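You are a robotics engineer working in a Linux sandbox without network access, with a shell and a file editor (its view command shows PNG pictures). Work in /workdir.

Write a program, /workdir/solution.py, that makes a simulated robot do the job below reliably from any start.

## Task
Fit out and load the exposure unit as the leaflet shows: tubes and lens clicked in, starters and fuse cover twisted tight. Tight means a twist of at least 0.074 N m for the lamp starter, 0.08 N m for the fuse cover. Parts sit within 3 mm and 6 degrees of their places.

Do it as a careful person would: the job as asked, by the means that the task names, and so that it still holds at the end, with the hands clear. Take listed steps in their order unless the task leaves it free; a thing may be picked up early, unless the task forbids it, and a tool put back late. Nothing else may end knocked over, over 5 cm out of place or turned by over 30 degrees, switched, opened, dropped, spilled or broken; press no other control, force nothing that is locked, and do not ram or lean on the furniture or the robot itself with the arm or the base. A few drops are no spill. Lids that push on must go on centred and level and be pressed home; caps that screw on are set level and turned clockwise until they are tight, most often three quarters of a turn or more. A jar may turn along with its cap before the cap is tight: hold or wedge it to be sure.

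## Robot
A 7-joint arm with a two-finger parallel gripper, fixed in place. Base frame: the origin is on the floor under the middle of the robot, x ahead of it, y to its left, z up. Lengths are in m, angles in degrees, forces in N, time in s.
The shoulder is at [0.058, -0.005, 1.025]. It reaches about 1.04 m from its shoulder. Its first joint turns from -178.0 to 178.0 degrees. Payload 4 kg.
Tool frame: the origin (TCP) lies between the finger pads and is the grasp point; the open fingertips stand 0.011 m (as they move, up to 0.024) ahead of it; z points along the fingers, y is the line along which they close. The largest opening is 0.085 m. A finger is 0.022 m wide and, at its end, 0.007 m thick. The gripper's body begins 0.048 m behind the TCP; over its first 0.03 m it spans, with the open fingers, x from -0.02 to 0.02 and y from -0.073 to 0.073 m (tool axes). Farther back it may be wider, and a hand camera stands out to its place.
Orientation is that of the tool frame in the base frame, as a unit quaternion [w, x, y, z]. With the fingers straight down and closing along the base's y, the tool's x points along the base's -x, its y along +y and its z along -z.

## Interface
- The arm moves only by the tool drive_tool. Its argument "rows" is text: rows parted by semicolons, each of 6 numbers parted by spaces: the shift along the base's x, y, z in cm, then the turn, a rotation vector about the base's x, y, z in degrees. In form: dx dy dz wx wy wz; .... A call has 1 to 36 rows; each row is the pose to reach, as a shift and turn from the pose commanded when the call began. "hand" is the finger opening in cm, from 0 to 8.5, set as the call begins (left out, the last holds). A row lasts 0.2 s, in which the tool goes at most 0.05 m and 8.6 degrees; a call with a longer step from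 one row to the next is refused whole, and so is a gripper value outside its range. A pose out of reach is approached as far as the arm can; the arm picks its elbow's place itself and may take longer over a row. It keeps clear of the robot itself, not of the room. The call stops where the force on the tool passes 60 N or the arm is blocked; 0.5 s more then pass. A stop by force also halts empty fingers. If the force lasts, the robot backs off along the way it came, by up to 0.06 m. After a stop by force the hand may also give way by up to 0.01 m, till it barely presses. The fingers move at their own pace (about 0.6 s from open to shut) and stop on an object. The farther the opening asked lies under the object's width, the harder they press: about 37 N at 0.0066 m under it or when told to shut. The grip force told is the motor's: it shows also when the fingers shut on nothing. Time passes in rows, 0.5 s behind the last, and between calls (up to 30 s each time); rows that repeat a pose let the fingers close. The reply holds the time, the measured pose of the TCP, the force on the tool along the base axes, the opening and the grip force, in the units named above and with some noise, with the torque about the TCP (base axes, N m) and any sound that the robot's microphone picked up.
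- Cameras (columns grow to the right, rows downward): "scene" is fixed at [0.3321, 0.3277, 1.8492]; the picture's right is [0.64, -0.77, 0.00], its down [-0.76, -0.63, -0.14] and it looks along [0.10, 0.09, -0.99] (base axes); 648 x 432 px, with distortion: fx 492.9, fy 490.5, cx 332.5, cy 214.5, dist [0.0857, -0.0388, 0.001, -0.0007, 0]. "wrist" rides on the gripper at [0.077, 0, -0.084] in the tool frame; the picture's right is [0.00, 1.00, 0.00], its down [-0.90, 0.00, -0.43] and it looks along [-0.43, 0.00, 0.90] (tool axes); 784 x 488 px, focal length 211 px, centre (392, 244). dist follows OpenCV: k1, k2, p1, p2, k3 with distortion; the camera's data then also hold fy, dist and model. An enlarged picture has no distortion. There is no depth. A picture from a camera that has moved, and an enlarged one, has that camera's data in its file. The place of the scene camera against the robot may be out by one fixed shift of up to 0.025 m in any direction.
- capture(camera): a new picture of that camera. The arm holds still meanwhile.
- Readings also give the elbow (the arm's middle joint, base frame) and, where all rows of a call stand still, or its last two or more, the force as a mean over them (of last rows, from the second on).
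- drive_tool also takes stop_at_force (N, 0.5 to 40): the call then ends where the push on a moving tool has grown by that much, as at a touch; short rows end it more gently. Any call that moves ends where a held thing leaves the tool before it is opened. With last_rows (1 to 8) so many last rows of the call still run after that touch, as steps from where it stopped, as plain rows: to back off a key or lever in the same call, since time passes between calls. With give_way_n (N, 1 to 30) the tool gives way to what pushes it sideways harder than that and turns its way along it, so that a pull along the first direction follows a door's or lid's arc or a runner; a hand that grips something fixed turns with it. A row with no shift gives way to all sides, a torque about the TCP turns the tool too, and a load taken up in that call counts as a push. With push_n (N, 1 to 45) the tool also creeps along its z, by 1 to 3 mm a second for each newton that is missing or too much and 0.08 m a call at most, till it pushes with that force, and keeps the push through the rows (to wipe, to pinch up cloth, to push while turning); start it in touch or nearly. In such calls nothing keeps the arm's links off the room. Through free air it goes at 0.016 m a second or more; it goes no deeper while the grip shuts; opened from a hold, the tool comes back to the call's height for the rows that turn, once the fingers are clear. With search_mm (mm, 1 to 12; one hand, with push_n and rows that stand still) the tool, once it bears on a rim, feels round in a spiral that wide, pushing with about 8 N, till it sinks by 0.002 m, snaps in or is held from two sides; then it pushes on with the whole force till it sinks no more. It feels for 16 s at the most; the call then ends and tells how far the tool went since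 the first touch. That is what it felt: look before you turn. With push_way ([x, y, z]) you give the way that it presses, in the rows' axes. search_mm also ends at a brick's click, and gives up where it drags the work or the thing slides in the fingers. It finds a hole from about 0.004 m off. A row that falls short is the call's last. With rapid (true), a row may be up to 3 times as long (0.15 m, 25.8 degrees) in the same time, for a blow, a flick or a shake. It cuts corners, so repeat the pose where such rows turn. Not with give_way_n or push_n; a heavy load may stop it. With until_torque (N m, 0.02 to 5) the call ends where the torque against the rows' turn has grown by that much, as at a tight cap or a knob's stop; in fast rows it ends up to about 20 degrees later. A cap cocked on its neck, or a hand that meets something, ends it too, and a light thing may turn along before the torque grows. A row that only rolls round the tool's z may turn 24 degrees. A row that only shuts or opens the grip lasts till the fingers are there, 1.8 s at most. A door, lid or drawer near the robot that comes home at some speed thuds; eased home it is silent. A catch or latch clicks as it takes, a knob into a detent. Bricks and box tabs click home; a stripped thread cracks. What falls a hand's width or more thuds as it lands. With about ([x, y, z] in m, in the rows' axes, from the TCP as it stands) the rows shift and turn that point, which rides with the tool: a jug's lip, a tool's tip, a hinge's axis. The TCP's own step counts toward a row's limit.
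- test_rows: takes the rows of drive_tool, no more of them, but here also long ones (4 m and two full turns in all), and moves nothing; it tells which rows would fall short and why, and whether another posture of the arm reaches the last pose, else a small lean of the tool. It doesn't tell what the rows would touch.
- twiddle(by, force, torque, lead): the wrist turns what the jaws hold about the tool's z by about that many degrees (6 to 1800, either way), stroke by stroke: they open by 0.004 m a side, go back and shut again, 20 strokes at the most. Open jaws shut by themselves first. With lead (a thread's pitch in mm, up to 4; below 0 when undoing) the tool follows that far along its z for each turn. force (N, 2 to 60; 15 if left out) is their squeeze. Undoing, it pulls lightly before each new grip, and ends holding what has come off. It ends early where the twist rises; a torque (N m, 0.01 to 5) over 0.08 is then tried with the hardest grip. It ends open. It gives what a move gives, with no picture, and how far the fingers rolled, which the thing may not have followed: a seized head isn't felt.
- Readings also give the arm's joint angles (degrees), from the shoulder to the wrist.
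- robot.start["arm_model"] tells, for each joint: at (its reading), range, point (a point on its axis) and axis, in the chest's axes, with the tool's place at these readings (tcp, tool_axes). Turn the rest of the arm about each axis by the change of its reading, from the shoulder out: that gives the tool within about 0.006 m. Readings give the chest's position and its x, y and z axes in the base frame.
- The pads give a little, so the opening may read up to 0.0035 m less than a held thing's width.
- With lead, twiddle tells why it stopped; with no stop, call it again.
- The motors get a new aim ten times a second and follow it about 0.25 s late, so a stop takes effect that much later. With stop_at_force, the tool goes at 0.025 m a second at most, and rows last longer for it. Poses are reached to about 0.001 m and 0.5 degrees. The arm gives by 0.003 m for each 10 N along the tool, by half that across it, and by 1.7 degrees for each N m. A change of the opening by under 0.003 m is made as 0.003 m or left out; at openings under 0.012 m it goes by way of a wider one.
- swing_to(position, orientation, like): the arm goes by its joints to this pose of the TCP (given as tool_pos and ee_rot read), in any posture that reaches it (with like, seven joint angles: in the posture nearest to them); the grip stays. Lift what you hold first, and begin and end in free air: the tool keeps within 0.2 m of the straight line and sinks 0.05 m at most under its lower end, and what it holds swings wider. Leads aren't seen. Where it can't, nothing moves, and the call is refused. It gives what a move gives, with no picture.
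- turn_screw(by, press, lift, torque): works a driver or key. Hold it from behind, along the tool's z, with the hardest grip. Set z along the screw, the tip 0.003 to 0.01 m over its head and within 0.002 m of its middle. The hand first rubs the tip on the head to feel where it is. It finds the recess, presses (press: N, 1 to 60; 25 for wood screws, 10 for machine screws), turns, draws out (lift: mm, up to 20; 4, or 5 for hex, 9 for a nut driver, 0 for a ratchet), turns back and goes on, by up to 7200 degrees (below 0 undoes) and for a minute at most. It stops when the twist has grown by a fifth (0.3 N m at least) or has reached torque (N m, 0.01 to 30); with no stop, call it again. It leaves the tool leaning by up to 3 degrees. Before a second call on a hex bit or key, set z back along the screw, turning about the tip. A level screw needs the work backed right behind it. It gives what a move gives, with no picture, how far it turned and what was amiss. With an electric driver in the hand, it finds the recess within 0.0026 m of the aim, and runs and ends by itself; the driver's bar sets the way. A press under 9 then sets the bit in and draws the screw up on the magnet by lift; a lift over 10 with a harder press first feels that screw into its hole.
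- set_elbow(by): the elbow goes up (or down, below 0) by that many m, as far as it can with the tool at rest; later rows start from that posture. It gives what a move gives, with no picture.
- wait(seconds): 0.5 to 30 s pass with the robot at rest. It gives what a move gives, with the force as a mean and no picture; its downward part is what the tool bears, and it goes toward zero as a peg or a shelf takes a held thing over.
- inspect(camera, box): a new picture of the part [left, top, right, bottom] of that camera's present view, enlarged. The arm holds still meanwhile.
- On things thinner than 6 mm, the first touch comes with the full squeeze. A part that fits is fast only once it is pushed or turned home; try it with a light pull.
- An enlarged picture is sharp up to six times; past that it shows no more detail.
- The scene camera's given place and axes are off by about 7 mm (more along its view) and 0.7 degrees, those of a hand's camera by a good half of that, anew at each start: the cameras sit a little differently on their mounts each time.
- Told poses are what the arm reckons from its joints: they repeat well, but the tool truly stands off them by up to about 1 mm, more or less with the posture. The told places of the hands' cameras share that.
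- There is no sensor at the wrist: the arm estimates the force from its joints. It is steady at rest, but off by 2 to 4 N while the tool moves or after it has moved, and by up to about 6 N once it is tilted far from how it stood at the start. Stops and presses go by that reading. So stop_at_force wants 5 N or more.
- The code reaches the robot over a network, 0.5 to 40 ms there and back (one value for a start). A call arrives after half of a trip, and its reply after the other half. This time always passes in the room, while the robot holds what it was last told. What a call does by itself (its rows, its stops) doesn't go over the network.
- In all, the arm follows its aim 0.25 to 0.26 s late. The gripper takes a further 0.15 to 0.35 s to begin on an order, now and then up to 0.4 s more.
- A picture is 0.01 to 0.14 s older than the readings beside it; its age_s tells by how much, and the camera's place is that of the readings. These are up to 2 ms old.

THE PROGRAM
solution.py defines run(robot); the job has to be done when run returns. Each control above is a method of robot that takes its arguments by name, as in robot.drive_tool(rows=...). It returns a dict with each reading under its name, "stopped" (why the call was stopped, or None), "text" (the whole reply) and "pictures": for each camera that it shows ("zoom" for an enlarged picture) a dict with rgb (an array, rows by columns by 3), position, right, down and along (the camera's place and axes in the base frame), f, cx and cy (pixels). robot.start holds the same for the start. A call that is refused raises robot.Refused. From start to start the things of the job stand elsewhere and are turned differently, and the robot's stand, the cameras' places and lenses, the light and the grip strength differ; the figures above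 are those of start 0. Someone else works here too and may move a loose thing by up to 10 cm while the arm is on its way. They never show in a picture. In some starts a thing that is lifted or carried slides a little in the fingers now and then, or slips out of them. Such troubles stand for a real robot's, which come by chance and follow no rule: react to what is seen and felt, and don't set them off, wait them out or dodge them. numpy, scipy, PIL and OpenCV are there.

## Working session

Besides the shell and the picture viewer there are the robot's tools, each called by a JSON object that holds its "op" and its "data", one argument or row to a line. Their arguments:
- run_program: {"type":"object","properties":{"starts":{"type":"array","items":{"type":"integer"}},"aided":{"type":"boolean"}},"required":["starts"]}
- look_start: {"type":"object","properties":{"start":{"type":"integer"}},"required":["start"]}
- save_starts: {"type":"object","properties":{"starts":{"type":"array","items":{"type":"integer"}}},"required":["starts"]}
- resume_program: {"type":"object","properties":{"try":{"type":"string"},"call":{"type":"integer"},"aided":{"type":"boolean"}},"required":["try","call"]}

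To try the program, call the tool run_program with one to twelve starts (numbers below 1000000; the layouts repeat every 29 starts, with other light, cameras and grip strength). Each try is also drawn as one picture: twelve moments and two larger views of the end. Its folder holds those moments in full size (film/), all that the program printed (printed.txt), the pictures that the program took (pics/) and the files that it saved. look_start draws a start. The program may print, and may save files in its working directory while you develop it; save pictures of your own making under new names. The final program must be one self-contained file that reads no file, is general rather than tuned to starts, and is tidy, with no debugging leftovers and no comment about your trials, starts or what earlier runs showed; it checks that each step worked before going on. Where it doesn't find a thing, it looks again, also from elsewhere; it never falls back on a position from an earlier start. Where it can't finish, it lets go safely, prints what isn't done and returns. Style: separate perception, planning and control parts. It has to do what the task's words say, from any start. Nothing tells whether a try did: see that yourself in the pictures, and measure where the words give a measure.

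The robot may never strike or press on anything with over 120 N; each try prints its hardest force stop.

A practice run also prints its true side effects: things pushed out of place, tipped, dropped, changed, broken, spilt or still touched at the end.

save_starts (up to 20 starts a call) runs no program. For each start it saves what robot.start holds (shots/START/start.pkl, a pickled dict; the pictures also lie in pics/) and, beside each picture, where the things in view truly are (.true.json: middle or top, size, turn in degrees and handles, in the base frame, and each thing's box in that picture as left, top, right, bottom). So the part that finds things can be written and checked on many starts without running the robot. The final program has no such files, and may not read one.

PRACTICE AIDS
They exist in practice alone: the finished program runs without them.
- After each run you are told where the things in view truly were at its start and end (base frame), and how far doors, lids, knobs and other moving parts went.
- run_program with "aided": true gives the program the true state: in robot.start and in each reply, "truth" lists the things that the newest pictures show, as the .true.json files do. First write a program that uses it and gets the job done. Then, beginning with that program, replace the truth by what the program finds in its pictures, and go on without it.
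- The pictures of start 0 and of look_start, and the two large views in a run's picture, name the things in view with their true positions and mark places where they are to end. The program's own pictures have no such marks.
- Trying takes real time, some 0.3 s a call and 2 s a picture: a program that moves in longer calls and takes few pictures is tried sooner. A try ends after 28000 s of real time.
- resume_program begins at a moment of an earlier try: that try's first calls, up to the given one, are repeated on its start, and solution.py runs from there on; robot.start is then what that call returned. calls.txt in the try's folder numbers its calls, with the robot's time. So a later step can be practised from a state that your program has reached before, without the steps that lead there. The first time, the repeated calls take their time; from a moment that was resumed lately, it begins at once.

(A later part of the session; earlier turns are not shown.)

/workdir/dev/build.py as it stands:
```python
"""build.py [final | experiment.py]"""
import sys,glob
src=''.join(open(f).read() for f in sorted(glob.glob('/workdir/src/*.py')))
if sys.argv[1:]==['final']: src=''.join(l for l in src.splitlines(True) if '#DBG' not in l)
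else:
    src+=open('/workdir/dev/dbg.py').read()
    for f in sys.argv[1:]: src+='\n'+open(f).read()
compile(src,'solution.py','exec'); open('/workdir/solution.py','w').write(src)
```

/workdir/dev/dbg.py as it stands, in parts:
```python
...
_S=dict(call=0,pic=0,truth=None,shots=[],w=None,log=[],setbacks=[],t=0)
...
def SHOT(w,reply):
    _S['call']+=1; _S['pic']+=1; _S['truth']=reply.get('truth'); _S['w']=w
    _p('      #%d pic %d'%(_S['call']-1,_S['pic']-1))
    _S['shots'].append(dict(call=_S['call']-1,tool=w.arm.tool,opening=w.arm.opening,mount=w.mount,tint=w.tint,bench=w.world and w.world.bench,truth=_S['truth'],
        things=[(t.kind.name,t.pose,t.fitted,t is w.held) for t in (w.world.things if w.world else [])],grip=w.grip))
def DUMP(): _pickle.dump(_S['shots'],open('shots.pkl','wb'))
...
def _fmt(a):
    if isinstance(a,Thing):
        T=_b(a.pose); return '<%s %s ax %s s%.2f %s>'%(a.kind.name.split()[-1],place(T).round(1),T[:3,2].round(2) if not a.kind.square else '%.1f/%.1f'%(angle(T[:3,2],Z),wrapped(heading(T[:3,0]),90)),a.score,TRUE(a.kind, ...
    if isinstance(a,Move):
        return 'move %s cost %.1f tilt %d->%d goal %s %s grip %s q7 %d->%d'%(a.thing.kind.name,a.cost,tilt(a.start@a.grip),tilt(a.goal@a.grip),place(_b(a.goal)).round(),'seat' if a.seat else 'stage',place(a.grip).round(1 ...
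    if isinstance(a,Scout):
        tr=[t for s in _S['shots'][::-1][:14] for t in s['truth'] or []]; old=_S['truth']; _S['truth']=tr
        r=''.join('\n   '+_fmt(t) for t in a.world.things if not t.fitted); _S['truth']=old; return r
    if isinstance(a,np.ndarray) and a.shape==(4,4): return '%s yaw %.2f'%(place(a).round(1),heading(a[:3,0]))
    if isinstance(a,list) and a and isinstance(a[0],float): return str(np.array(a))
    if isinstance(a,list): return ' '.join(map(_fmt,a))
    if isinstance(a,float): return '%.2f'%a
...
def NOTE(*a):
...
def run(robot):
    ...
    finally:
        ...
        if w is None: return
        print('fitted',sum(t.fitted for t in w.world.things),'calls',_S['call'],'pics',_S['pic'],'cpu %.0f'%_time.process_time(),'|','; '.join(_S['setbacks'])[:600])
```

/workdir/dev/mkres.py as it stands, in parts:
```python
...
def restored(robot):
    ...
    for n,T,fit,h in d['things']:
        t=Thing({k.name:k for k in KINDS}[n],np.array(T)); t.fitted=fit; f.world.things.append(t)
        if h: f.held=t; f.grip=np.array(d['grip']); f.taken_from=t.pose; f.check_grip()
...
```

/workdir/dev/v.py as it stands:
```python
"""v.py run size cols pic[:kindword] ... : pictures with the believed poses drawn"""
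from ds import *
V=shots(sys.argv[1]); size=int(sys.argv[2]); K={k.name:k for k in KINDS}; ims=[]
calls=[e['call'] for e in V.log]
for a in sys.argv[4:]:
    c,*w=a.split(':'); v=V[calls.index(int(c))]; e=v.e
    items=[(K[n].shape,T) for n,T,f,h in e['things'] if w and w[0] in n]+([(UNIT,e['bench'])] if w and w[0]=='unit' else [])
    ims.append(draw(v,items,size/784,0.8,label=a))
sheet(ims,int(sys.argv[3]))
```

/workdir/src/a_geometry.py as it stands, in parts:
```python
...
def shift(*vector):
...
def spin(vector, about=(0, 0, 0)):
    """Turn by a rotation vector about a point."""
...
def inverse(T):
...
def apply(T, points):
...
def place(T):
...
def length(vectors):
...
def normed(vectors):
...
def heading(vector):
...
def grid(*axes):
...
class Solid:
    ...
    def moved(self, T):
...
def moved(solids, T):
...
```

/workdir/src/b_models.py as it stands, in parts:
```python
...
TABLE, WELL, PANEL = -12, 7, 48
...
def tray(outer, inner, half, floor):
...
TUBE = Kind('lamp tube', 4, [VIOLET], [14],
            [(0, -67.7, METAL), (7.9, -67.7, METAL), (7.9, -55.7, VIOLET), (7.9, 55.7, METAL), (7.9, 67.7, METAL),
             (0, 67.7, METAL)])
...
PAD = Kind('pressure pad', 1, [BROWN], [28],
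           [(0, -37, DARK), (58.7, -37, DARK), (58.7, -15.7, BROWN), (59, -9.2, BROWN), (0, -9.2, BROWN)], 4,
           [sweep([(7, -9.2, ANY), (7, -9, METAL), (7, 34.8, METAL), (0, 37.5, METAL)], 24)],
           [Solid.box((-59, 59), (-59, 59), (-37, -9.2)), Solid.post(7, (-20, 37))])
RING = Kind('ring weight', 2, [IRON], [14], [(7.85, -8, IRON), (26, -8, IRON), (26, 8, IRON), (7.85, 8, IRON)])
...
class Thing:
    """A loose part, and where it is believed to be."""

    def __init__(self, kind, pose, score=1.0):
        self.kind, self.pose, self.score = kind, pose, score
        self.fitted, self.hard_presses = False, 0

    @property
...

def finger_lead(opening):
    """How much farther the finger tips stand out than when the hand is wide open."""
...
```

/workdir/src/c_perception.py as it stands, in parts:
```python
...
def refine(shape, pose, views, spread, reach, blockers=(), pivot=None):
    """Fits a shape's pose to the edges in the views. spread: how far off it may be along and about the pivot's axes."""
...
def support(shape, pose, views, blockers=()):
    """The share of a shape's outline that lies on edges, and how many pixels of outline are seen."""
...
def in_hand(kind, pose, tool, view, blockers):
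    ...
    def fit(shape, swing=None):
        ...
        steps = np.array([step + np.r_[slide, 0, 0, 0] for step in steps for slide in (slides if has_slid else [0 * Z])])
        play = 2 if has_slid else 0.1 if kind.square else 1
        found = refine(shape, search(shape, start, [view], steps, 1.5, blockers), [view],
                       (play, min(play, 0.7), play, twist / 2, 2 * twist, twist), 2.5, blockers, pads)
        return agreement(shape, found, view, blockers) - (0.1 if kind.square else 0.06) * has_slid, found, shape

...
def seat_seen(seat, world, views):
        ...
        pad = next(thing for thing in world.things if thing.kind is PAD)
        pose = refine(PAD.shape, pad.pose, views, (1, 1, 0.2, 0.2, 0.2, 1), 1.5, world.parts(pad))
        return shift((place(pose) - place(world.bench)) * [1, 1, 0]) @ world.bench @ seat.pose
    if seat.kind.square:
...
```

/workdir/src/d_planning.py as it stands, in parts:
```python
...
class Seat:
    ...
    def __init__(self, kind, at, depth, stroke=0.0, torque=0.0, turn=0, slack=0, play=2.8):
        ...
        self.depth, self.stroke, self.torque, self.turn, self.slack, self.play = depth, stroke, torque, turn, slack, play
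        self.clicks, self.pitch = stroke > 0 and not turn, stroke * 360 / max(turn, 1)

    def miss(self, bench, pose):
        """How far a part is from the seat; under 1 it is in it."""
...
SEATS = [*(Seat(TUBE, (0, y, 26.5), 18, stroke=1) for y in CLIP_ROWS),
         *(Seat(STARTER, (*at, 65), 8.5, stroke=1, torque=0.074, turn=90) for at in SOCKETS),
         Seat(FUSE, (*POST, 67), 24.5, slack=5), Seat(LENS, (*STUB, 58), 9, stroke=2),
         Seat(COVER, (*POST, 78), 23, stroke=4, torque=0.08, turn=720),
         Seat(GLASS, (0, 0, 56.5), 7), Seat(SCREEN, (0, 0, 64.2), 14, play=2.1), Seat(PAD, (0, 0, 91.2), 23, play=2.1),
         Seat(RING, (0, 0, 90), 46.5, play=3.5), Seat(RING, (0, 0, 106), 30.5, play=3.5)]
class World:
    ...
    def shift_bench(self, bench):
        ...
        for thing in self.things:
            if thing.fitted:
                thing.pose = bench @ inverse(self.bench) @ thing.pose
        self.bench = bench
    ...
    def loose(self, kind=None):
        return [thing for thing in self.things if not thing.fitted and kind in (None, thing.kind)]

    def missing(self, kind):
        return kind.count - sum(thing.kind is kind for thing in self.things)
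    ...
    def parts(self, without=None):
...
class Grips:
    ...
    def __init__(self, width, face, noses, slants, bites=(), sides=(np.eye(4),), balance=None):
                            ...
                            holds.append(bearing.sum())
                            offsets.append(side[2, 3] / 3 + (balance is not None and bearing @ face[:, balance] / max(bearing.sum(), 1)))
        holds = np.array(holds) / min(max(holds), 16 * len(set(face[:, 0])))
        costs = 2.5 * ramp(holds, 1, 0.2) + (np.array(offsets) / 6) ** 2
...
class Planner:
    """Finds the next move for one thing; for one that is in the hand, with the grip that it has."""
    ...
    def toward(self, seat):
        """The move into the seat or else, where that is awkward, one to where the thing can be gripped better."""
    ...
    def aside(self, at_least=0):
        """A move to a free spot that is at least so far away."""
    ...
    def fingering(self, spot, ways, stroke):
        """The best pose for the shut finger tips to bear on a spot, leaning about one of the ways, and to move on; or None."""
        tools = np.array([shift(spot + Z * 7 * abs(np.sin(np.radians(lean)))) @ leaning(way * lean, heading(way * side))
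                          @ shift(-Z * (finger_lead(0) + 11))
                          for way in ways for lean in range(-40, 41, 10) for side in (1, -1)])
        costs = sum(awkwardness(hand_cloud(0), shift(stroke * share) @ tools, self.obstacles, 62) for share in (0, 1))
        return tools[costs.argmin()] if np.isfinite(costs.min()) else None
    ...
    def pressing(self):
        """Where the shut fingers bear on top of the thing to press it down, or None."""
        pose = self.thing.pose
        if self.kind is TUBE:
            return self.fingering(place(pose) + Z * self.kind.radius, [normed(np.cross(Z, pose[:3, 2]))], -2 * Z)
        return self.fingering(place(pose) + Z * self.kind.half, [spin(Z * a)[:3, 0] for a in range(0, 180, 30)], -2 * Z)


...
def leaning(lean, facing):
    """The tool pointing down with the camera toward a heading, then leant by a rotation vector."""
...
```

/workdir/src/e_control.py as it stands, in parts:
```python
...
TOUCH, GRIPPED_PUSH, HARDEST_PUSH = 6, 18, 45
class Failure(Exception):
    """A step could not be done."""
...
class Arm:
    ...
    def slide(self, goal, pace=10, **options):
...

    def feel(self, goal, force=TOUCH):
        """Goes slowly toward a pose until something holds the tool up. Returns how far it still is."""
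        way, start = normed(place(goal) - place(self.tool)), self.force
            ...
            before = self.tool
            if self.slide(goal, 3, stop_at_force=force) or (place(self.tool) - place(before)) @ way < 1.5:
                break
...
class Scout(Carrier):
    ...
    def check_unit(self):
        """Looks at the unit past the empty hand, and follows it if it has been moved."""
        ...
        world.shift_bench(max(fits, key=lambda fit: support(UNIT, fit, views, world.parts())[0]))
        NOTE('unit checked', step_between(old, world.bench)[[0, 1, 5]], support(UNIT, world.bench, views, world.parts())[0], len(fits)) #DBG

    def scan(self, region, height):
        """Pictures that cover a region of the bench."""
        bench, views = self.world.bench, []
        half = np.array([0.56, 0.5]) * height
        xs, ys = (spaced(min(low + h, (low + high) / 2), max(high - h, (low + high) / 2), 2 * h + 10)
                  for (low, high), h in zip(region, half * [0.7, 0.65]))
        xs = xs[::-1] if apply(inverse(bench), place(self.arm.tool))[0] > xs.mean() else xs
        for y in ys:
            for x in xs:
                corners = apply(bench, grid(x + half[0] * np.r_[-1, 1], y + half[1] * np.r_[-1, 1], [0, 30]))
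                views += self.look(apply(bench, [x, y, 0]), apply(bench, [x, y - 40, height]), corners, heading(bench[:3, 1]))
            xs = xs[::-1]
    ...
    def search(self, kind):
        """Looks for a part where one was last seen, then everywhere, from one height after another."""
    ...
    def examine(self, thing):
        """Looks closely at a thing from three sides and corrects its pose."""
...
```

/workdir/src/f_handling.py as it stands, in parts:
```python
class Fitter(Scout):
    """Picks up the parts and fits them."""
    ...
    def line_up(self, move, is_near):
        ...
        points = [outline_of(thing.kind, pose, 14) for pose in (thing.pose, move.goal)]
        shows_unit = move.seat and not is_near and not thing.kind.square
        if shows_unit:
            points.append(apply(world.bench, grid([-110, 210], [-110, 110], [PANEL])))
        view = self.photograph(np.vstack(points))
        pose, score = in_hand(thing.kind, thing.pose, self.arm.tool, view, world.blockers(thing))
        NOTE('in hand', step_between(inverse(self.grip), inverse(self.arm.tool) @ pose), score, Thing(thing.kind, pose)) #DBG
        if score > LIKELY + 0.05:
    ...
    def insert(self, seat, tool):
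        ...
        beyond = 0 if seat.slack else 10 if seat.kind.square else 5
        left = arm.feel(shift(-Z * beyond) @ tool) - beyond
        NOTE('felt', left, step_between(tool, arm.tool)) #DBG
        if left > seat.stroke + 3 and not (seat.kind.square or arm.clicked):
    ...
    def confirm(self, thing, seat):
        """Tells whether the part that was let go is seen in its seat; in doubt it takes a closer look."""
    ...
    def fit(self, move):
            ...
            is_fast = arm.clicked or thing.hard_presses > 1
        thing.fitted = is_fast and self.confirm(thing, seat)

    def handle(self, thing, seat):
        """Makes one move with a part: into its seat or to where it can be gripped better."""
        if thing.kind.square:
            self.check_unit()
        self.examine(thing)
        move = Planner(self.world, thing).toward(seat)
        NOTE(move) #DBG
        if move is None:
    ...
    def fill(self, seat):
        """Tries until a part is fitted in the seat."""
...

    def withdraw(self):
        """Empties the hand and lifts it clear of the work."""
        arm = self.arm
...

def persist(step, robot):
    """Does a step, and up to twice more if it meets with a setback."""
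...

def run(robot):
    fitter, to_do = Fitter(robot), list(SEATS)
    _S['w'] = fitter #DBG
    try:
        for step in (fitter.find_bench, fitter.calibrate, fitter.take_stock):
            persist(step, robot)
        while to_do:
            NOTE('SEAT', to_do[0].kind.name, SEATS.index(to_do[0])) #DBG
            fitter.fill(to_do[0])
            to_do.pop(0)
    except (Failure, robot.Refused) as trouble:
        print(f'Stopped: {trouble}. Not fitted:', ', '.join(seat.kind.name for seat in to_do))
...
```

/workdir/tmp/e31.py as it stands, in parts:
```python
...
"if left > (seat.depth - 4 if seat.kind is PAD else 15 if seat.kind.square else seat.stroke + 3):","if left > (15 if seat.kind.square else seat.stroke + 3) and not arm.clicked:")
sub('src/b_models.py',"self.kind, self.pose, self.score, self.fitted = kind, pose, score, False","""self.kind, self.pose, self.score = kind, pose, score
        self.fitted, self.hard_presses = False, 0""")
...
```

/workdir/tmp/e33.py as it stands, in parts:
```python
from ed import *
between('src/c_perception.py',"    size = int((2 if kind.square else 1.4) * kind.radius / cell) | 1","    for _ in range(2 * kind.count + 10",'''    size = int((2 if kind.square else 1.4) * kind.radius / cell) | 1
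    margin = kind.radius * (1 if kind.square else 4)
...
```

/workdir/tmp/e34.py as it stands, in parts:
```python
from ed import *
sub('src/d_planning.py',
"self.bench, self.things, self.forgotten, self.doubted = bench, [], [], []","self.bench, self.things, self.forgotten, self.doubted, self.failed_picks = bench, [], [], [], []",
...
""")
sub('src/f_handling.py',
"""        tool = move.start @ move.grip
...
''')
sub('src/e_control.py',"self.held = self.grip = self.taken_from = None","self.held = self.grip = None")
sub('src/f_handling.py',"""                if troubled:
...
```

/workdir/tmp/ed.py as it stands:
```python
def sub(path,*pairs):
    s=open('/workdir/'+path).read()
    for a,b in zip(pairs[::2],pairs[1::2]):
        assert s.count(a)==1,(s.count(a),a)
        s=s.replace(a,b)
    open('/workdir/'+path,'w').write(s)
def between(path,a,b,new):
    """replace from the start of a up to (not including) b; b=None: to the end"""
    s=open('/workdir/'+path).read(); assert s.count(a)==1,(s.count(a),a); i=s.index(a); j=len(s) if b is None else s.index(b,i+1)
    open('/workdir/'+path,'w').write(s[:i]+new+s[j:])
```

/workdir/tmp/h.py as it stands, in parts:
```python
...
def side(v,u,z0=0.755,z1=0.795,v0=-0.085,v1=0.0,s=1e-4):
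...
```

```bash
cd /workdir; grep -h -E '^\* \[[0-9]+\] unit \[' runs/02[01]_*/log.txt | sed -E 's/.*unit \[//; s/\]//' | awk '{d=sqrt($1*$1+$2*$2); n++; h[int(d*2)]++; if(d>1.6)print} END{for(i=0;i<10;i++)print i/2,h[i]}'; grep -c "unit \[" runs/021_start25/log.txt; cat dev/ds.py | head -60
```

```text
 1.45  1.67 -0.06 0.62
-1.67 -0.52  0.04 0.73
-1.74 -0.94  0.04 0.82
-0.72 -2.    0.07 0.87
 0.21 -1.81  0.1  0.70
 0.35 -3.67  0.06 0.64
 1.6   0.22 -0.12 0.83
0 131
0.5 85
1 27
1.5 4
2 2
2.5 
3 
3.5 1
4 
4.5 
13
"""offline dataset access"""
import json,glob,os,sys,time,pickle
import numpy as np, cv2
_src=''.join(open(f).read() for f in sorted(glob.glob('/workdir/src/*.py')))
open('/tmp/sol_%d.py'%os.getuid(),'w').write(_src)
exec(compile(_src,'/tmp/sol_%d.py'%os.getuid(),'exec'))
np.set_printoptions(precision=2,suppress=True,linewidth=170)
RUNS={int(d.split('start')[1]):d for d in sorted(glob.glob('/workdir/runs/01[01]_start*'))}
def pic(f):
    j=json.load(open(f[:-4]+'.json')); j['rgb']=cv2.imread(f)[...,::-1]; return j
def truth_bench(tr):
    t=[t for t in tr if t['name']=='glass top'][0]; T=shift(np.array(t['centre'])*1000)@spin(Z*t['yaw'])@shift(254.3,-12.4,0); T[2,3]=752; return T
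def load(s,mount=np.eye(4),tags=None):
    d=RUNS[s]; L=json.load(open(d+'/log.json')); fs=[f for f in sorted(glob.glob(d+'/pics/*.png')) if '/000_' not in f]; out=[]
    for e,f in zip(L['log'],fs):
        if tags and e['tag'] not in tags: continue
        T=shift(np.array(e['p'])*1000); T[:3,:3]=e['R']; v=View.of(pic(f),mount,[x.grown(1) for x in moved(finger_solids(e['w']*1000)+HAND_BODY[:2],T)]); v.tool=T; v.opening=e['w']*1000; v.tag=e['tag']; v.truth=e['truth']; v.P=e['P'] and np.array(e['P'])*1000; v.name=f.split('runs/')[1]; out.append(v)
    return L['start'],out
def draw(view,items,k=1.0,gamma=0.7,crop=None,blockers=(),label=''):
    im=(255*(view.rgb/255.)**gamma).astype(np.uint8)[...,::-1]; o=np.zeros(2)
    if crop is not None:
        P,r=crop; c=view.project(P); h=float(r*view.scale(P)); k=k/(2*h); o=c-h; n=int(round(2*h*k))
        im=cv2.warpAffine(im,np.array([[k,0,-o[0]*k],[0,k,-o[1]*k]]),(n,n),flags=cv2.INTER_CUBIC)
    else: im=cv2.warpAffine(im,np.array([[k,0,0],[0,k,0.]]),(int(im.shape[1]*k),int(im.shape[0]*k)),flags=cv2.INTER_CUBIC)
    for n,(shape,pose) in enumerate(items):
        P,_=shape.outline(pose,view.eye); P=P[view.shows(P,blockers)]
        for q in (view.project(P)-o)*k: cv2.circle(im,(int(q[0]*16),int(q[1]*16)),10,[(0,255,255),(255,0,255),(255,255,0),(0,128,255)][n%4],-1,cv2.LINE_AA,4)
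    cv2.putText(im,label,(3,14),0,0.5,(0,0,255),1,cv2.LINE_AA)
    return im
def sheet(ims,cols,out='/workdir/tmp/m.png'):
    h=max(i.shape[0] for i in ims); w=max(i.shape[1] for i in ims); S=np.zeros((h*-(-len(ims)//cols),w*cols,3),np.uint8)
    for n,i in enumerate(ims): S[n//cols*h:n//cols*h+i.shape[0],n%cols*w:n%cols*w+i.shape[1]]=i
    cv2.imwrite(out,S)
def cal(s): return pickle.load(open('/workdir/tmp/cal.pkl','rb'))[s]
def fitdims(make,dims,cases,spread=(3,3,3,3,3,3),reaches=(2,1,0.5,0.5),prior=3.):
    """cases: [pose,views,blockers]; fits shared dims and each pose"""
    keys=list(dims); x=np.array([dims[k] for k in keys],float); x0=x.copy(); n=len(keys)
    class Fixed(Shape):
        def __init__(s,sh): s.__dict__=dict(sh.__dict__)
    for reach in reaches:
        sh=make(**dict(zip(keys,x))); D=[]
        for k in range(n):
            for h in (1e-3,-1e-3):
                e=make(**dict(zip(keys,x+np.eye(n)[k]*h))).edges
                if e.shape==sh.edges.shape: D.append((e[:,:3]-sh.edges[:,:3])/h); break
            else: raise Exception(keys[k])
        from scipy.spatial import cKDTree
        tree=cKDTree(sh.edges[:,:3]); probes=[];Js=[]
        for c,case in enumerate(cases):
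            pose,views,bl=case
            for v in views:
                p=Probe(v,sh,pose,reach,bl)
                if not p.count: continue
                idx=tree.query(apply(inverse(pose),p.points))[1]; J=np.zeros((p.count,n+6*len(cases)))
                for k in range(n): J[:,k]=((D[k][idx]@pose[:3,:3].T)*p.slope).sum(1)
                J[:,n+6*c:n+6*c+6]=p.motion(place(pose)); probes.append(p); Js.append(J)
        sp=np.r_[np.full(n,prior),np.tile(spread,len(cases))]; st=solve(probes,Js,np.diag(1/sp),np.r_[x0-x,np.zeros(6*len(cases))]/sp); x=x+st[:n]
        for c,case in enumerate(cases): case[0]=stepped(case[0],st[n+6*c:n+6*c+6])
    r={k:round(float(a),2) for k,a in zip(keys,x)}; sh=make(**r); print(r,'support',np.array([support(sh,c[0],c[1],c[2])[0] for c in cases]))
    return sh
```

```bash
cd /workdir/dev; python v.py 021_start25 520 2 651:unit 653:unit 651:pad 653:pad; echo ok
```

```text
ok
```

View /workdir/tmp/m.png

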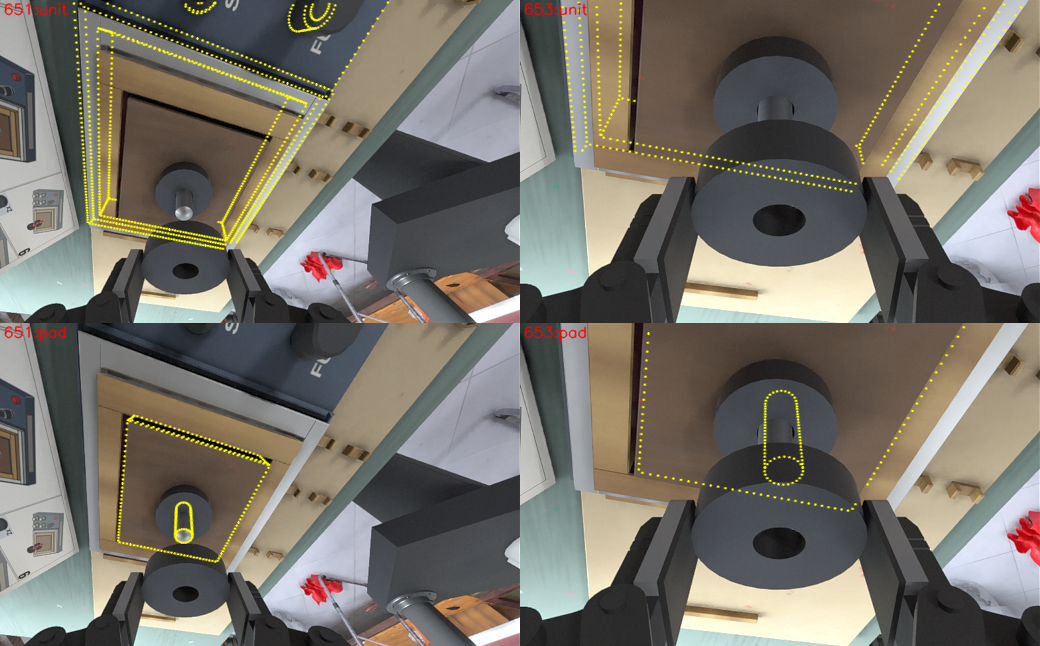

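```bash
cd /workdir; for d in runs/02[01]_*; do grep -h -E 'move pressure|in hand.*<pad' $d/log.txt | sed -E 's/ +/ /g; s/\[ /[/g; s/^\* \[[0-9]+\]//; s/s1.00//; s/move pressure pad//; s/goal.*grip/grip/' | tr '\n' '|' | cut -c1-330; echo; done
```

```text
  cost 0.0 tilt 7->7 grip [0.7 2.6 29.8] q7 -86->-22| in hand [-0. -0.62 0.02 2.22 -0.02 -0.3 ] 0.81 <pad [-1.2 -0.4 153.1] ax 2.5/0.4  err [-1.7 0.2 -0.9] true tilt 0 yaw -0>| in hand [0.02 -0.23 0. 0.8 -0.02 0.26] 0.78 <pad [-0.3 -0.6 127.6] ax 1.1/0.2  err [-1.5 0.6 -1.3] true tilt 2 yaw -0>|

  cost 0.0 tilt 0->0 grip [0. 0. 28.5] q7 -46->-96| in hand [0.12 0.17 0.03 -0.59 0.16 0.02] 0.71 <pad [-0.9 -0.5 152.8] ax 0.5/0.1  err [-0.1 0. -0.9] true tilt 0 yaw 0>| in hand [-0.09 -0.01 0.02 -0. -0.31 0.11] 0.68 <pad [-0.6 -0.2 128.5] ax 0.5/0.2  err [-0.5 -0.4 -1.2] true tilt 1 yaw 0>|

  cost 0.0 tilt 0->0 grip [0. 0. 28.5] q7 -11->-99| in hand [0.16 0.06 -0.01 -0.2 0.35 0. ] 0.71 <pad [-0.4 -0.8 152.8] ax 0.4/0.1  err [-0.3 0.2 -1. ] true tilt 0 yaw -90>| in hand [-0.03 -0.11 0. 0.33 -0.25 -0.13] 0.69 <pad [-0.2 -0.9 128.2] ax 0.2/0.2  err [-0. 0. -0.6] true tilt 0 yaw -90>|


  cost 0.1 tilt 4->7 grip [1.4 2.3 29.8] q7 -4->66| in hand [-0.23 0.28 -0.02 -0.99 -0.81 0.49] 0.69 <pad [0.6 -0.2 152.9] ax 1.2/-0.5  err [-0.1 0.1 -1.4] true tilt 0 yaw 0>| in hand [0.07 -0.01 0.01 0.04 0.43 -0.22] 0.72 <pad [0.4 -0.4 128.1] ax 0.5/0.4  err [0.4 0.6 -1.2] true tilt 1 yaw 0>|

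  cost 0.1 tilt 6->15 grip [5.2 1.4 30.6] q7 -26->19| in hand [-0.03 0.48 0.01 -1.52 -0.14 -0.14] 0.59 <pad [-0.1 0.5 153. ] ax 1.5/-0.3  err [0.4 -0.1 -1.5] true tilt 0 yaw -90>| in hand [0.55 -0.49 0.08 0.63 -0.42 0.11] 0.62 <pad [-0.9 0.5 127.4] ax 1.0/0.1  err [0.4 0.7 -1.1] true tilt 2 yaw -90>|

  cost 0.0 tilt 8->7 grip [0.7 2.6 29.8] q7 34->83| in hand [-0.18 -0.15 -0.03 0.45 -0.91 -0.06] 0.77 <pad [-0. 0.5 153.4] ax 0.7/-0.5  err [-0.2 -0.2 -0.3] true tilt 0 yaw -180>| in hand [0.11 -0.04 0.01 0.05 0.1 0.08] 0.79 <pad [-0.4 0.4 128.2] ax 0.4/-0.6  err [-0.5 -0.3 -0.5] true tilt 1 yaw -180>|

  cost 0.0 tilt 0->0 grip [0. 0. 28.5] q7 -40->-90| in hand [-0.22 0.24 -0.06 -0.86 -0.37 0.36] 0.76 <pad [-0.5 -0.8 153.2] ax 1.3/-0.2  err [-0.2 -0.3 -0.7] true tilt 0 yaw 179>| in hand [0.22 -0.22 0.01 0.82 0.7 0.01] 0.77 <pad [-0. -0.5 127.7] ax 0.5/0.3  err [0.3 0.1 -1.3] true tilt 1 yaw -180>|

  cost 0.1 tilt 7->8 grip [1.9 1.9 29.8] q7 0->-41| in hand [-0.08 -0.07 0.01 0.12 -0.04 0.4 ] 0.87 <pad [-0.8 -0.3 152.9] ax 0.6/-0.2  err [-0.5 0.9 -1.5] true tilt 0 yaw -180>| in hand [-0.05 -0.04 0.01 0.1 -0.03 0.39] 0.79 <pad [0.2 0.3 128. ] ax 0.6/-0.1  err [-0.2 0.9 -1.5] true tilt 0 yaw -180>|

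  cost 0.0 tilt 0->7 grip [1.4 2.3 29.8] q7 -40->62| in hand [-0.14 0.07 -0.04 -0.24 -0.37 0.64] 0.75 <pad [0.3 -0.2 152.7] ax 0.5/-0.9  err [0.9 1. -1.8] true tilt 0 yaw -1>| in hand [-1.02 0.21 0.35 -0.17 4.48 -0.77] 0.71 <pad [1.3 -0.6 127.6] ax 4.5/0.5  err [2.6 -0.1 -2. ] true tilt 0 yaw 0>|

  cost 0.0 tilt 3->7 grip [1.9 1.9 29.8] q7 -23->-56| in hand [0.1 -0.03 -0.02 0.09 0.26 -0.13] 0.83 <pad [-0.2 0.6 154.2] ax 0.4/0.6  err [0.2 -0.2 -1. ] true tilt 0 yaw 0>| in hand [0.03 0.13 -0.05 -0.42 -0.11 0.12] 0.87 <pad [-0.6 0.2 129.2] ax 0.4/-0.0  err [-0.2 -0.7 -1. ] true tilt 0 yaw 0>|

  cost 0.0 tilt 0->0 grip [0. 0. 28.5] q7 -47->-90| in hand [0.22 0.14 0.08 -0.51 0.42 0.45] 0.77 <pad [-0.4 0.3 153.6] ax 0.3/-0.2  err [-0.5 0.5 -1.2] true tilt 0 yaw 90>| in hand [-0.04 -0.12 -0.04 0.46 -0.11 0.03] 0.73 <pad [-0.7 0.2 127.8] ax 0.9/0.4  err [-0.9 0.3 -0.9] true tilt 1 yaw 90>|

  cost 0.0 tilt 0->0 grip [0. 0. 28.5] q7 -48->-95| in hand [-0.11 0.02 -0. -0.1 -0.36 0.09] 0.67 <pad [-0.3 -0.4 152.9] ax 0.8/0.2  err [0.1 0.2 -0.6] true tilt 0 yaw 90>| in hand [0.24 -0.02 0.04 0.08 0.81 0.05] 0.67 <pad [-0.1 -0.3 127.8] ax 0.7/0.1  err [0.3 0.3 -0.6] true tilt 1 yaw 90>|

  cost 0.0 tilt 0->0 grip [0. 0. 28.5] q7 -51->-95| in hand [1.16 0.03 -2.27 0.1 0.39 -0.72] 0.65 <pad [1.9 -1. 155.3] ax 0.4/0.6  err [0.8 0.3 4.6] true tilt 0 yaw 90>| in hand [-0.09 0.31 -0.05 -1.26 -0.35 -0.05] 0.66 <pad [1.1 -0.8 128. ] ax 1.5/0.1  err [0.7 -0.2 4.3] true tilt 0 yaw 90>|

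  cost 0.0 tilt 1->7 grip [2.6 0.7 29.8] q7 -53->11| in hand [-0.02 0.05 0.02 -0.1 -0.04 0.33] 0.76 <pad [0.3 -0.6 153.1] ax 0.3/-0.6  err [-0.5 -1.1 -0.5] true tilt 0 yaw 90>| in hand [-0.05 0.38 0.4 -0.14 2.22 -1.12] 0.72 <pad [0.5 -0.2 127.4] ax 2.0/1.0  err [0.4 -0.1 -1.2] true tilt 0 yaw 90>|

  cost 0.0 tilt 0->0 grip [0. 0. 28.5] q7 -63->-85| in hand [-0.01 0.89 0.01 -3.59 -0.13 -0.32] 0.73 <pad [0. -0.6 152.3] ax 4.0/-0.0  err [0.3 -1.5 -1.1] true tilt 0 yaw -1>| in hand [0.08 0.19 -0.01 -0.55 0.21 -0.05] 0.66 <pad [-0.8 -0.6 127.2] ax 0.9/0.0  err [0.2 -0.8 -1.1] true tilt 3 yaw -1>|

  cost 0.0 tilt 0->0 grip [0. 0. 28.5] q7 -42->-95| in hand [-0.11 0.25 -0.02 -0.94 -0.19 -0.31] 0.73 <pad [0.3 0.2 152.8] ax 1.0/0.5  err [-0.8 -0. -1.5] true tilt 0 yaw 0>| in hand [-0.13 0.15 -0. -0.53 -0.2 0. ] 0.79 <pad [0.8 -0. 128.2] ax 0.4/-0.2  err [-0.3 -0.3 -1.1] true tilt 1 yaw 0>|

  cost 0.0 tilt 0->0 grip [0. 0. 28.5] q7 -27->-94| in hand [-0.36 -0.5 -0.07 1.95 -0.98 0.18] 0.73 <pad [-0.2 0. 153.1] ax 1.9/0.0  err [0.1 0.6 -1.2] true tilt 0 yaw -180>| in hand [-0.07 0.32 0.01 -1.26 0.14 -0.03] 0.76 <pad [0.4 -0.1 127.8] ax 1.6/0.0  err [0.7 0.5 -1.5] true tilt 2 yaw -180>|
```

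```bash
cd /workdir; cat src/a_geometry.py | sed -n 1,268p | grep -n -A22 "def squeezed"; cat dev/t9.py
```

```text
244:    def squeezed(self, way, factor):
245-        """The shape as it looks when it is pressed together along a direction."""
246-        shape, S = copy.copy(self), np.eye(3) + (factor - 1) * np.outer(way, way)
247-        shape.edges = np.c_[self.edges[:, :3] @ S, self.edges[:, 3:6] @ S, self.edges[:, 6:]]
248-        shape.patches = np.c_[self.patches[:, :3] @ S, self.patches[:, 3:]]
249-        shape.cores = [solid.grown(solid.half * [1, 1, 0] * (factor - 1) * 1.2) for solid in self.cores]
250-        return shape
251-
252-    def outline(self, pose, eye):
253-        """Points and tangents of the edges that show from the eye."""
254-        eye, e = apply(inverse(pose), eye), self.edges
255-        one, other = (e[:, k:k + 3] @ eye > level for k, level in zip((6, 9), self.levels))
256-        e = e[(one != other) | (one & (e[:, 12] > 0))]
257-        e = e[~hidden(eye, e[:, :3], self.cores)]
258-        return apply(pose, e[:, :3]), e[:, 3:6] @ pose[:3, :3].T
259-
260-    def skin(self, pose, eye):
261-        """Points, apparent areas and paints of the patches that show from the eye."""
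262-        eye, p = apply(inverse(pose), eye), self.patches
263-        facing = (normed(eye - p[:, :3]) * p[:, 3:6]).sum(1)
264-        keep = facing > 0.15
265-        keep[keep] = ~hidden(eye, p[keep, :3], self.cores)
266-        return apply(pose, p[keep, :3]), (facing * p[:, 6])[keep], p[keep, 7].astype(int)
from ds import *
K={k.name:k for k in KINDS}; want=sys.argv[2:]; res={}
for run in sorted(glob.glob('/workdir/runs/'+sys.argv[1])):
  V=shots(os.path.basename(run)); grip=None
  for i,e in enumerate(V.log):
    h=[k for k,x in enumerate(e['things']) if x[3]]
    if not h: grip=None; continue
    w=World(e['bench']); w.things=[Thing(K[n],T) for n,T,f,_ in e['things']]; th=w.things[h[0]]
    if want and not any(a in th.kind.name for a in want): continue
    if grip is None: grip=e['grip']
    v=V[i]; th.pose=e['tool']@inverse(grip)
    t=min([t for t in e['truth'] if KN.get(t['name']) is th.kind],key=lambda t:length(np.array(t['centre'])*1000-place(th.pose)),default=None)
    if t is None: continue
    p,s=in_hand(th.kind,th.pose,e['tool'],v,w.blockers(th)); R=e['bench'][:3,:3]; c=np.array(t['centre'])*1000
    if s>0.5: grip=inverse(p)@e['tool']
    res.setdefault(th.kind.name,[]).append(np.r_[(place(th.pose)-c)@R,(place(p)-c)@R,s])
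    if want: print(run[-10:],e['call'],th.kind.name[-6:],'prior',((place(th.pose)-c)@R).round(1),'err',((place(p)-c)@R).round(1),'tilt %.1f/%s'%(angle(p[:3,2],Z),t['tilt']),'yaw %.1f'%wrapped(heading(p[:3,0])-t['yaw'],90),'s %.2f'%s)
for k,r in res.items(): r=np.array(r); print(k,len(r),'mean',r.mean(0),'sd',r.std(0),'min s',r[:,6].min().round(2))
```

```bash
cd /workdir; grep -n "fitted" src/*.py dev/dbg.py dev/ds.py dev/u3.py dev/t14.py | cut -c1-170; cd tmp; cat > e35.py <<'E'
from ed import *
sub('src/b_models.py',
"""        self.fitted, self.hard_presses = False, 0
""","""        self.seat, self.hard_presses = None, 0
""",
'''    """A loose part, and where it is believed to be."""''','''    """A part, where it is believed to be and, once it is fitted, its seat."""''')
sub('src/c_perception.py',
"""        play = 2 if has_slid else 0.1 if kind.square else 1
        found = refine(shape, search(shape, start, [view], steps, 1.5, blockers), [view],
                       (play, min(play, 0.7), play, twist / 2, 2 * twist, twist), 2.5, blockers, pads)
""","""        play, sway = 2 if has_slid else 0.1 if kind.square else 1, 0.02 if kind is PAD else twist
        found = refine(shape, search(shape, start, [view], steps, 1.5, blockers), [view],
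                       (play, min(play, 0.7), play, sway / 2, 2 * sway, twist), 2.5, blockers, pads)
""",
"""        pose = refine(PAD.shape, pad.pose, views, (1, 1, 0.2, 0.2, 0.2, 1), 1.5, world.parts(pad))
""","""        pose = refine(PAD.shape, pad.pose, views, (1, 1, 0.05, 0.05, 0.05, 1), 2.5, world.parts(pad))
""")
sub('src/d_planning.py',
"""        self.clicks, self.pitch = stroke > 0 and not turn, stroke * 360 / max(turn, 1)
""","""        self.clicks, self.pitch = stroke > 0 and not turn, stroke * 360 / max(turn, 1)
        self.is_stacked = kind.square or kind is RING
""",
"""            if thing.fitted:
""","""            if thing.seat:
""",
"""if not thing.fitted and kind in (None, thing.kind)]
""","""if not thing.seat and kind in (None, thing.kind)]

    def empty_seats(self):
        return [seat for seat in SEATS if not any(thing.seat is seat for thing in self.things)]

    def stack(self):
        \"\"\"The parts that have been laid on the unit, from the bottom up.\"\"\"
        return [thing for seat in SEATS for thing in self.things if thing.seat is seat and seat.is_stacked]

    def load_on(self, tray):
        \"\"\"The uppermost of the loose parts that lie on a tray, or None.\"\"\"
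        offsets = {other: apply(inverse(tray.pose), place(other.pose)) for other in self.loose() if tray.kind.square}
        loads = [other for other, (x, y, z) in offsets.items()
                 if other is not tray and max(abs(x), abs(y)) < tray.kind.radius - 10 and z - other.kind.half > -tray.kind.half]
        return max(loads, key=lambda other: offsets[other][2] + 50 * (other.kind is RING), default=None)
""",
"""                            offsets.append(side[2, 3] / 3 + (balance is not None and bearing @ face[:, balance] / max(bearing.sum(), 1)))
""","""                            off_middle = 0 if balance is None else bearing @ face[:, balance] / max(bearing.sum(), 1)
                            offsets.append(side[2, 3] / 3 + off_middle + 14 * side[0, 0] * side[1, 0])
""",
"""        tools = np.array([shift(spot + Z * 7 * abs(np.sin(np.radians(lean)))) @ leaning(way * lean, heading(way * side))
                          @ shift(-Z * (finger_lead(0) + 11))
                          for way in ways for lean in range(-40, 41, 10) for side in (1, -1)])
""","""        tools = np.array([shift(spot) @ leaning(way * lean, heading(way * side))
                          @ shift(0, -6 * np.sign(lean) * side, -finger_lead(0) - 11)
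                          for way in ways for lean in range(-40, 41, 10) for side in (1, -1)])
""",
"""        pose = self.thing.pose
        if self.kind is TUBE:
            return self.fingering(place(pose) + Z * self.kind.radius, [normed(np.cross(Z, pose[:3, 2]))], -2 * Z)
        return self.fingering(place(pose) + Z * self.kind.half, [spin(Z * a)[:3, 0] for a in range(0, 180, 30)], -2 * Z)
""","""        top = place(self.thing.pose) + Z * (self.kind.radius if self.kind is TUBE else self.kind.half)
        return self.fingering(top, [(self.world.bench @ spin(Z * a))[:3, 0] for a in range(0, 180, 30)], -2 * Z)
""")
sub('src/e_control.py',
"""    def feel(self, goal, force=TOUCH):
""","""    def feel(self, goal, force=TOUCH, pace=3):
""","self.slide(goal, 3, stop_at_force=force)","self.slide(goal, pace, stop_at_force=force)",
"""and follows it if it has been moved.\"\"\"""","""and follows it if it has been moved. Returns the views.\"\"\"""",
"""len(fits)) #DBG
""","""len(fits)) #DBG
        return views

    def check_stack(self):
        \"\"\"Looks over what lies on the unit. A part that is out of place, and all on top of it, counts as loose again.\"\"\"
        world, views, is_sound = self.world, self.check_unit(), True
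        for thing in world.stack():
            blockers = world.blockers(thing)
            thing.pose = refine(thing.kind.shape, thing.pose, views, (2, 2, 0.05, 0.02, 0.02, 1), 3.5, blockers)
            NOTE('stack', Thing(thing.kind, thing.pose, support(thing.kind.shape, thing.pose, views, blockers)[0]), thing.seat.miss(world.bench, thing.pose)) #DBG
            if not is_sound or thing.seat.miss(world.bench, thing.pose) > 1:
                thing.seat, is_sound = None, False
""")
sub('src/f_handling.py',
"not is_near and not thing.kind.square","not is_near and not move.seat.is_stacked",
"""        if shows_unit:
            points.append(apply(world.bench, grid([-110, 210], [-110, 110], [PANEL])))
""","""        if shows_unit:
            points.append(apply(world.bench, grid([-110, 210], [-110, 110], [PANEL])))
        elif move.seat and thing.kind is RING:
            points.append(apply(world.bench, grid([-70, 70], [-70, 70], [PANEL + 34])))
""",
"""        left = arm.feel(shift(-Z * beyond) @ tool) - beyond
        NOTE('felt'""","""        left = arm.feel(shift(-Z * beyond) @ tool, pace=1.3 if seat.is_stacked else 3) - beyond
        NOTE('felt'""",
"""        thing.fitted = is_fast and self.confirm(thing, seat)
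""","""        if is_fast and self.confirm(thing, seat):
            thing.seat = seat
""",
"""        if thing.kind.square:
            self.check_unit()
        self.examine(thing)
        move = Planner(self.world, thing).toward(seat)
""","""        load = self.world.load_on(thing)
        self.examine(load or thing)
        move = Planner(self.world, load).aside() if load else Planner(self.world, thing).toward(seat)
""",
"                if thing.fitted:\n","                if thing.seat:\n",
"""    def withdraw(self):
""","""    def next_seat(self):
        \"\"\"The first seat that is empty, or None.\"\"\"
        if all(seat.is_stacked for seat in self.world.empty_seats()):
            self.check_stack()
        return next(iter(self.world.empty_seats()), None)

    def fill_all(self):
        for step in (self.find_bench, self.calibrate, self.take_stock):
            self.persist(step)
        for _ in range(len(SEATS) + 12):
            seat = self.persist(self.next_seat)
            if seat is None:
                return
            NOTE('SEAT', seat.kind.name, SEATS.index(seat)) #DBG
            self.fill(seat)
        raise Failure('the stack on the unit keeps shifting')

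    def persist(self, step):
        \"\"\"Does a step, and up to twice more if it meets with a setback.\"\"\"
        for _ in range(2):
            with contextlib.suppress(Setback, self.robot.Refused):
                return step()
        return step()

    def withdraw(self):
""")
between('src/f_handling.py','def persist(step, robot):',None,'''def run(robot):
    fitter = Fitter(robot)
    _S['w'] = fitter #DBG
    try:
        fitter.fill_all()
    except (Failure, robot.Refused) as trouble:
        empty = fitter.world.empty_seats() if fitter.world else SEATS
        print(f'Stopped: {trouble}. Not fitted:', ', '.join(seat.kind.name for seat in empty) or 'nothing')
    finally:
        fitter.withdraw()
''')
sub('dev/dbg.py','t.pose,t.fitted,t is w.held','t.pose,bool(t.seat),t is w.held','if not t.fitted)','if not t.seat)','sum(t.fitted for','sum(bool(t.seat) for')
sub('dev/mkres.py','t.fitted=fit;','t.seat=min((s for s in SEATS if s.kind is t.kind),key=lambda s:s.miss(f.world.bench,t.pose)) if fit else None;')
E
python e35.py; cd ..; grep -n "fitted" src/*.py dev/*.py | cut -c1-140; grep -n "def shift" -A8 src/a_geometry.py
```

```text
src/b_models.py:65:    """A sort of loose part. Its z axis points up when it is fitted; a tube's runs along the tube.
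src/b_models.py:142:        self.fitted, self.hard_presses = False, 0
src/d_planning.py:62:        """Takes a new pose for the unit, and the fitted parts along with it."""
src/d_planning.py:64:            if thing.fitted:
src/d_planning.py:72:        return [thing for thing in self.things if not thing.fitted and kind in (None, thing.kind)]
src/f_handling.py:220:        thing.fitted = is_fast and self.confirm(thing, seat)
src/f_handling.py:258:        """Tries until a part is fitted in the seat."""
src/f_handling.py:268:                if thing.fitted:
src/f_handling.py:306:        print(f'Stopped: {trouble}. Not fitted:', ', '.join(seat.kind.name for seat in to_do))
dev/dbg.py:22:        things=[(t.kind.name,t.pose,t.fitted,t is w.held) for t in (w.world.things if w.world else [])],grip=w.grip))
dev/dbg.py:36:        r=''.join('\n   '+_fmt(t) for t in a.world.things if not t.fitted); _S['truth']=old; return r
dev/dbg.py:52:        print('fitted',sum(t.fitted for t in w.world.things),'calls',_S['call'],'pics',_S['pic'],'cpu %.0f'%_time.process_time(),'|','; '.join(_S['setbacks'
dev/u3.py:19:        c=[t for t in W.things if t.kind is seat.kind and not t.fitted]
dev/u3.py:31:            if m.seat: m.thing.fitted=True; break
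src/b_models.py:65:    """A sort of loose part. Its z axis points up when it is fitted; a tube's runs along the tube.
src/b_models.py:138:    """A part, where it is believed to be and, once it is fitted, its seat."""
src/d_planning.py:63:        """Takes a new pose for the unit, and the fitted parts along with it."""
src/f_handling.py:260:        """Tries until a part is fitted in the seat."""
src/f_handling.py:320:        print(f'Stopped: {trouble}. Not fitted:', ', '.join(seat.kind.name for seat in empty) or 'nothing')
dev/dbg.py:52:        print('fitted',sum(bool(t.seat) for t in w.world.things),'calls',_S['call'],'pics',_S['pic'],'cpu %.0f'%_time.process_
dev/t16.py:7:        fitted=sum(t[2] for t in s['things'])
dev/t16.py:8:        if fitted<12: continue
dev/t16.py:16:        if ch: print(s['call'],fitted,{k:[tuple(map(float,x)) for x in v] for k,v in ch.items()})
dev/u3.py:19:        c=[t for t in W.things if t.kind is seat.kind and not t.fitted]
dev/u3.py:31:            if m.seat: m.thing.fitted=True; break
dev/xr.py:7:        t=Thing({k.name:k for k in KINDS}[n],np.array(T)); t.fitted=fit; f.world.things.append(t)
21:def shift(*vector):
22-    T = np.eye(4)
23-    T[:3, 3] = np.ravel(vector)
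24-    return T
25-
26-
27-def spin(vector, about=(0, 0, 0)):
28-    """Turn by a rotation vector about a point."""
29-    T = np.eye(4)
```

```bash
cd /workdir/tmp; cat > e36.py <<'E'
from ed import *
between('src/d_planning.py','    def load_on(self, tray):','    def missing(self, kind):','''    def load_on(self, tray):
        """The uppermost of the loose parts that lie on a tray, or None."""
        def underside(thing):
            return thing.pose[2, 3] - thing.kind.half

        loads = [other for other in self.loose() if tray.kind.square and underside(other) > underside(tray)
                 and length((place(other.pose) - place(tray.pose))[:2]) < tray.kind.radius - 10]
        return max(loads, key=underside, default=None)

''')
sub('dev/u3.py','not t.fitted]','not t.seat]','m.thing.fitted=True','m.thing.seat=m.seat')
E
python e36.py; cd ../dev; export OMP_NUM_THREADS=1 OPENBLAS_NUM_THREADS=1; python t9.py '021_start*' pad | cut -c1-150; cd ..; cat > tmp/b1.py <<'E'
def experiment(robot):
    f=restored(robot)
    for _ in range(10):
        seat=f.next_seat()
        if seat is None: break
        NOTE('SEAT',seat.kind.name); f.fill(seat)
    f.withdraw()
E
python dev/mkres.py 021_start16 549 tmp/b1.py; tail -4 runs/021_start16/calls.txt;  W=150 dev/L 021_start16 540 560
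```

```text
21_start13 1191 re pad prior [-0.4  0.9 -1.5] err [-0.5  0.9 -1.5] tilt 0.4/0 yaw -0.3 s 0.89
21_start13 1193 re pad prior [-0.1  0.9 -1.4] err [-0.1  0.8 -1.4] tilt 0.3/0 yaw 0.1 s 0.76
21_start16 492 re pad prior [ 0.7  1.  -1.8] err [ 0.8  1.  -1.8] tilt 0.4/0 yaw -0.3 s 0.71
21_start16 494 re pad prior [ 1.5  0.2 -1.5] err [ 1.5  0.3 -1.4] tilt 0.5/0 yaw -0.6 s 0.74
21_start17 810 re pad prior [ 0.2 -0.3 -1. ] err [ 0.2 -0.2 -1. ] tilt 0.3/0 yaw 0.7 s 0.83
21_start17 812 re pad prior [-0.3 -0.6 -1. ] err [-0.2 -0.6 -1. ] tilt 0.3/0 yaw -0.2 s 0.85
021_start2 591 re pad prior [-0.8  0.6 -1.1] err [-0.5  0.5 -1.1] tilt 0.4/0 yaw -0.6 s 0.69
021_start2 593 re pad prior [-0.8  0.2 -0.9] err [-0.8  0.2 -0.9] tilt 1.2/1 yaw 0.3 s 0.72
21_start21 582 re pad prior [ 0.2  0.2 -0.6] err [ 0.1  0.2 -0.6] tilt 0.5/0 yaw -0.1 s 0.71
21_start21 584 re pad prior [ 0.   0.3 -0.6] err [ 0.2  0.3 -0.6] tilt 0.4/1 yaw -0.4 s 0.63
21_start23 542 re pad prior [-0.3  0.4  2.4] err [0.6 0.4 1.6] tilt 0.1/0 yaw 0.6 s 0.62
21_start23 544 re pad prior [0.5 0.2 1.2] err [ 0.  -0.2 -0.6] tilt 0.5/0 yaw -0.1 s 0.69
21_start25 603 re pad prior [-0.5 -1.1 -0.5] err [-0.5 -1.1 -0.5] tilt 0.3/0 yaw -0.8 s 0.77
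21_start25 605 re pad prior [ 0.  -0.2 -0.8] err [ 0.1 -0.2 -0.8] tilt 0.3/0 yaw -0.5 s 0.74
21_start27 519 re pad prior [ 0.3 -0.6 -1.1] err [ 0.3 -0.7 -1.1] tilt 0.4/0 yaw 0.2 s 0.70
21_start27 521 re pad prior [ 0.1  0.3 -1. ] err [ 0.2  0.4 -1.1] tilt 3.2/3 yaw 0.2 s 0.70
21_start28 556 re pad prior [-0.7  0.2 -1.6] err [-0.8  0.2 -1.5] tilt 0.2/0 yaw 0.2 s 0.69
21_start28 558 re pad prior [-0.2  0.1 -1.1] err [-0.5 -1.1 -1.1] tilt 1.1/1 yaw -0.3 s 0.70
021_start3 543 re pad prior [ 0.5  0.1 -1.3] err [-0.4 -0.2 -2.8] tilt 0.3/0 yaw 0.1 s 0.66
021_start3 545 re pad prior [ 0.3 -0.  -3. ] err [ 0.2  0.1 -3.1] tilt 2.5/2 yaw 0.3 s 0.71
pressure pad 20 mean [ 0.01  0.13 -0.92 -0.    0.06 -1.13  0.73] sd [0.55 0.5  1.06 0.55 0.57 0.89 0.07] min s 0.62
546 942.6 s inspect
547 945.0 s drive_tool
548 945.0 s inspect
549 946.2 s drive_tool
#540 t934 [-1.8 2.5 123.9] F [-1.7 0.3 -0.9] T [-0.07, -0.14, -0.05] w61.2 g0 [32 50 -38 71 30 68 50]
#541 t936 [-1.7 2.6 168.7] F [-0.6 -0.1 -2.1] T [-0.1, -0.11, -0.22] w61.2 g0 [32 48 -38 67 28 74 52]
#542 pic 161
* confirm <weight [-1.3 2.7 106.4] ax [-0.01 0. 1.] s0.83 err [1.8 0.1 -1.1] true tilt 0 yaw 172> 0.86
#543 t940 [12.3 -127.3 186.7] F [-0.6 0.3 -2.6] T [0.11, -0.12, -0.1] w85.3 g0 [32 17 -24 113 16 36 -15]
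#544 pic 162
#545 t942 [59.1 -38.4 217.3] F [0.2 -1.7 1.] T [0.29, 0.02, -0.1] w85.3 g0 [31 43 -18 61 4 86 4]
#546 pic 163
#547 t945 [-36.4 -51.4 227.8] F [-0.1 0.2 0.3] T [0.12, -0.02, -0.12] w85.3 g0 [63 46 -8 56 25 97 -20]
#548 pic 164
* examined <weight [-1.7 2.1 107.1] ax [-0. 0. 1.] s0.97 err [1.4 -0.5 -0.4] true tilt 0 yaw 172> <weight [-1.5 3. 107.] ax [-0.01 0.01 1.] s0.71 err 
#549 t946 [-36. -51.8 279.8] F [-0.2 1.2 -1.2] T [-0.16, -0.04, -0.18] w85.3 g0 [63 45 -8 49 25 105 -16]
```

```bash
cd /workdir; python dev/mkres.py 021_start16 548 tmp/b1.py && python dev/build.py dev/xr.py
```

```text
(no output)
```

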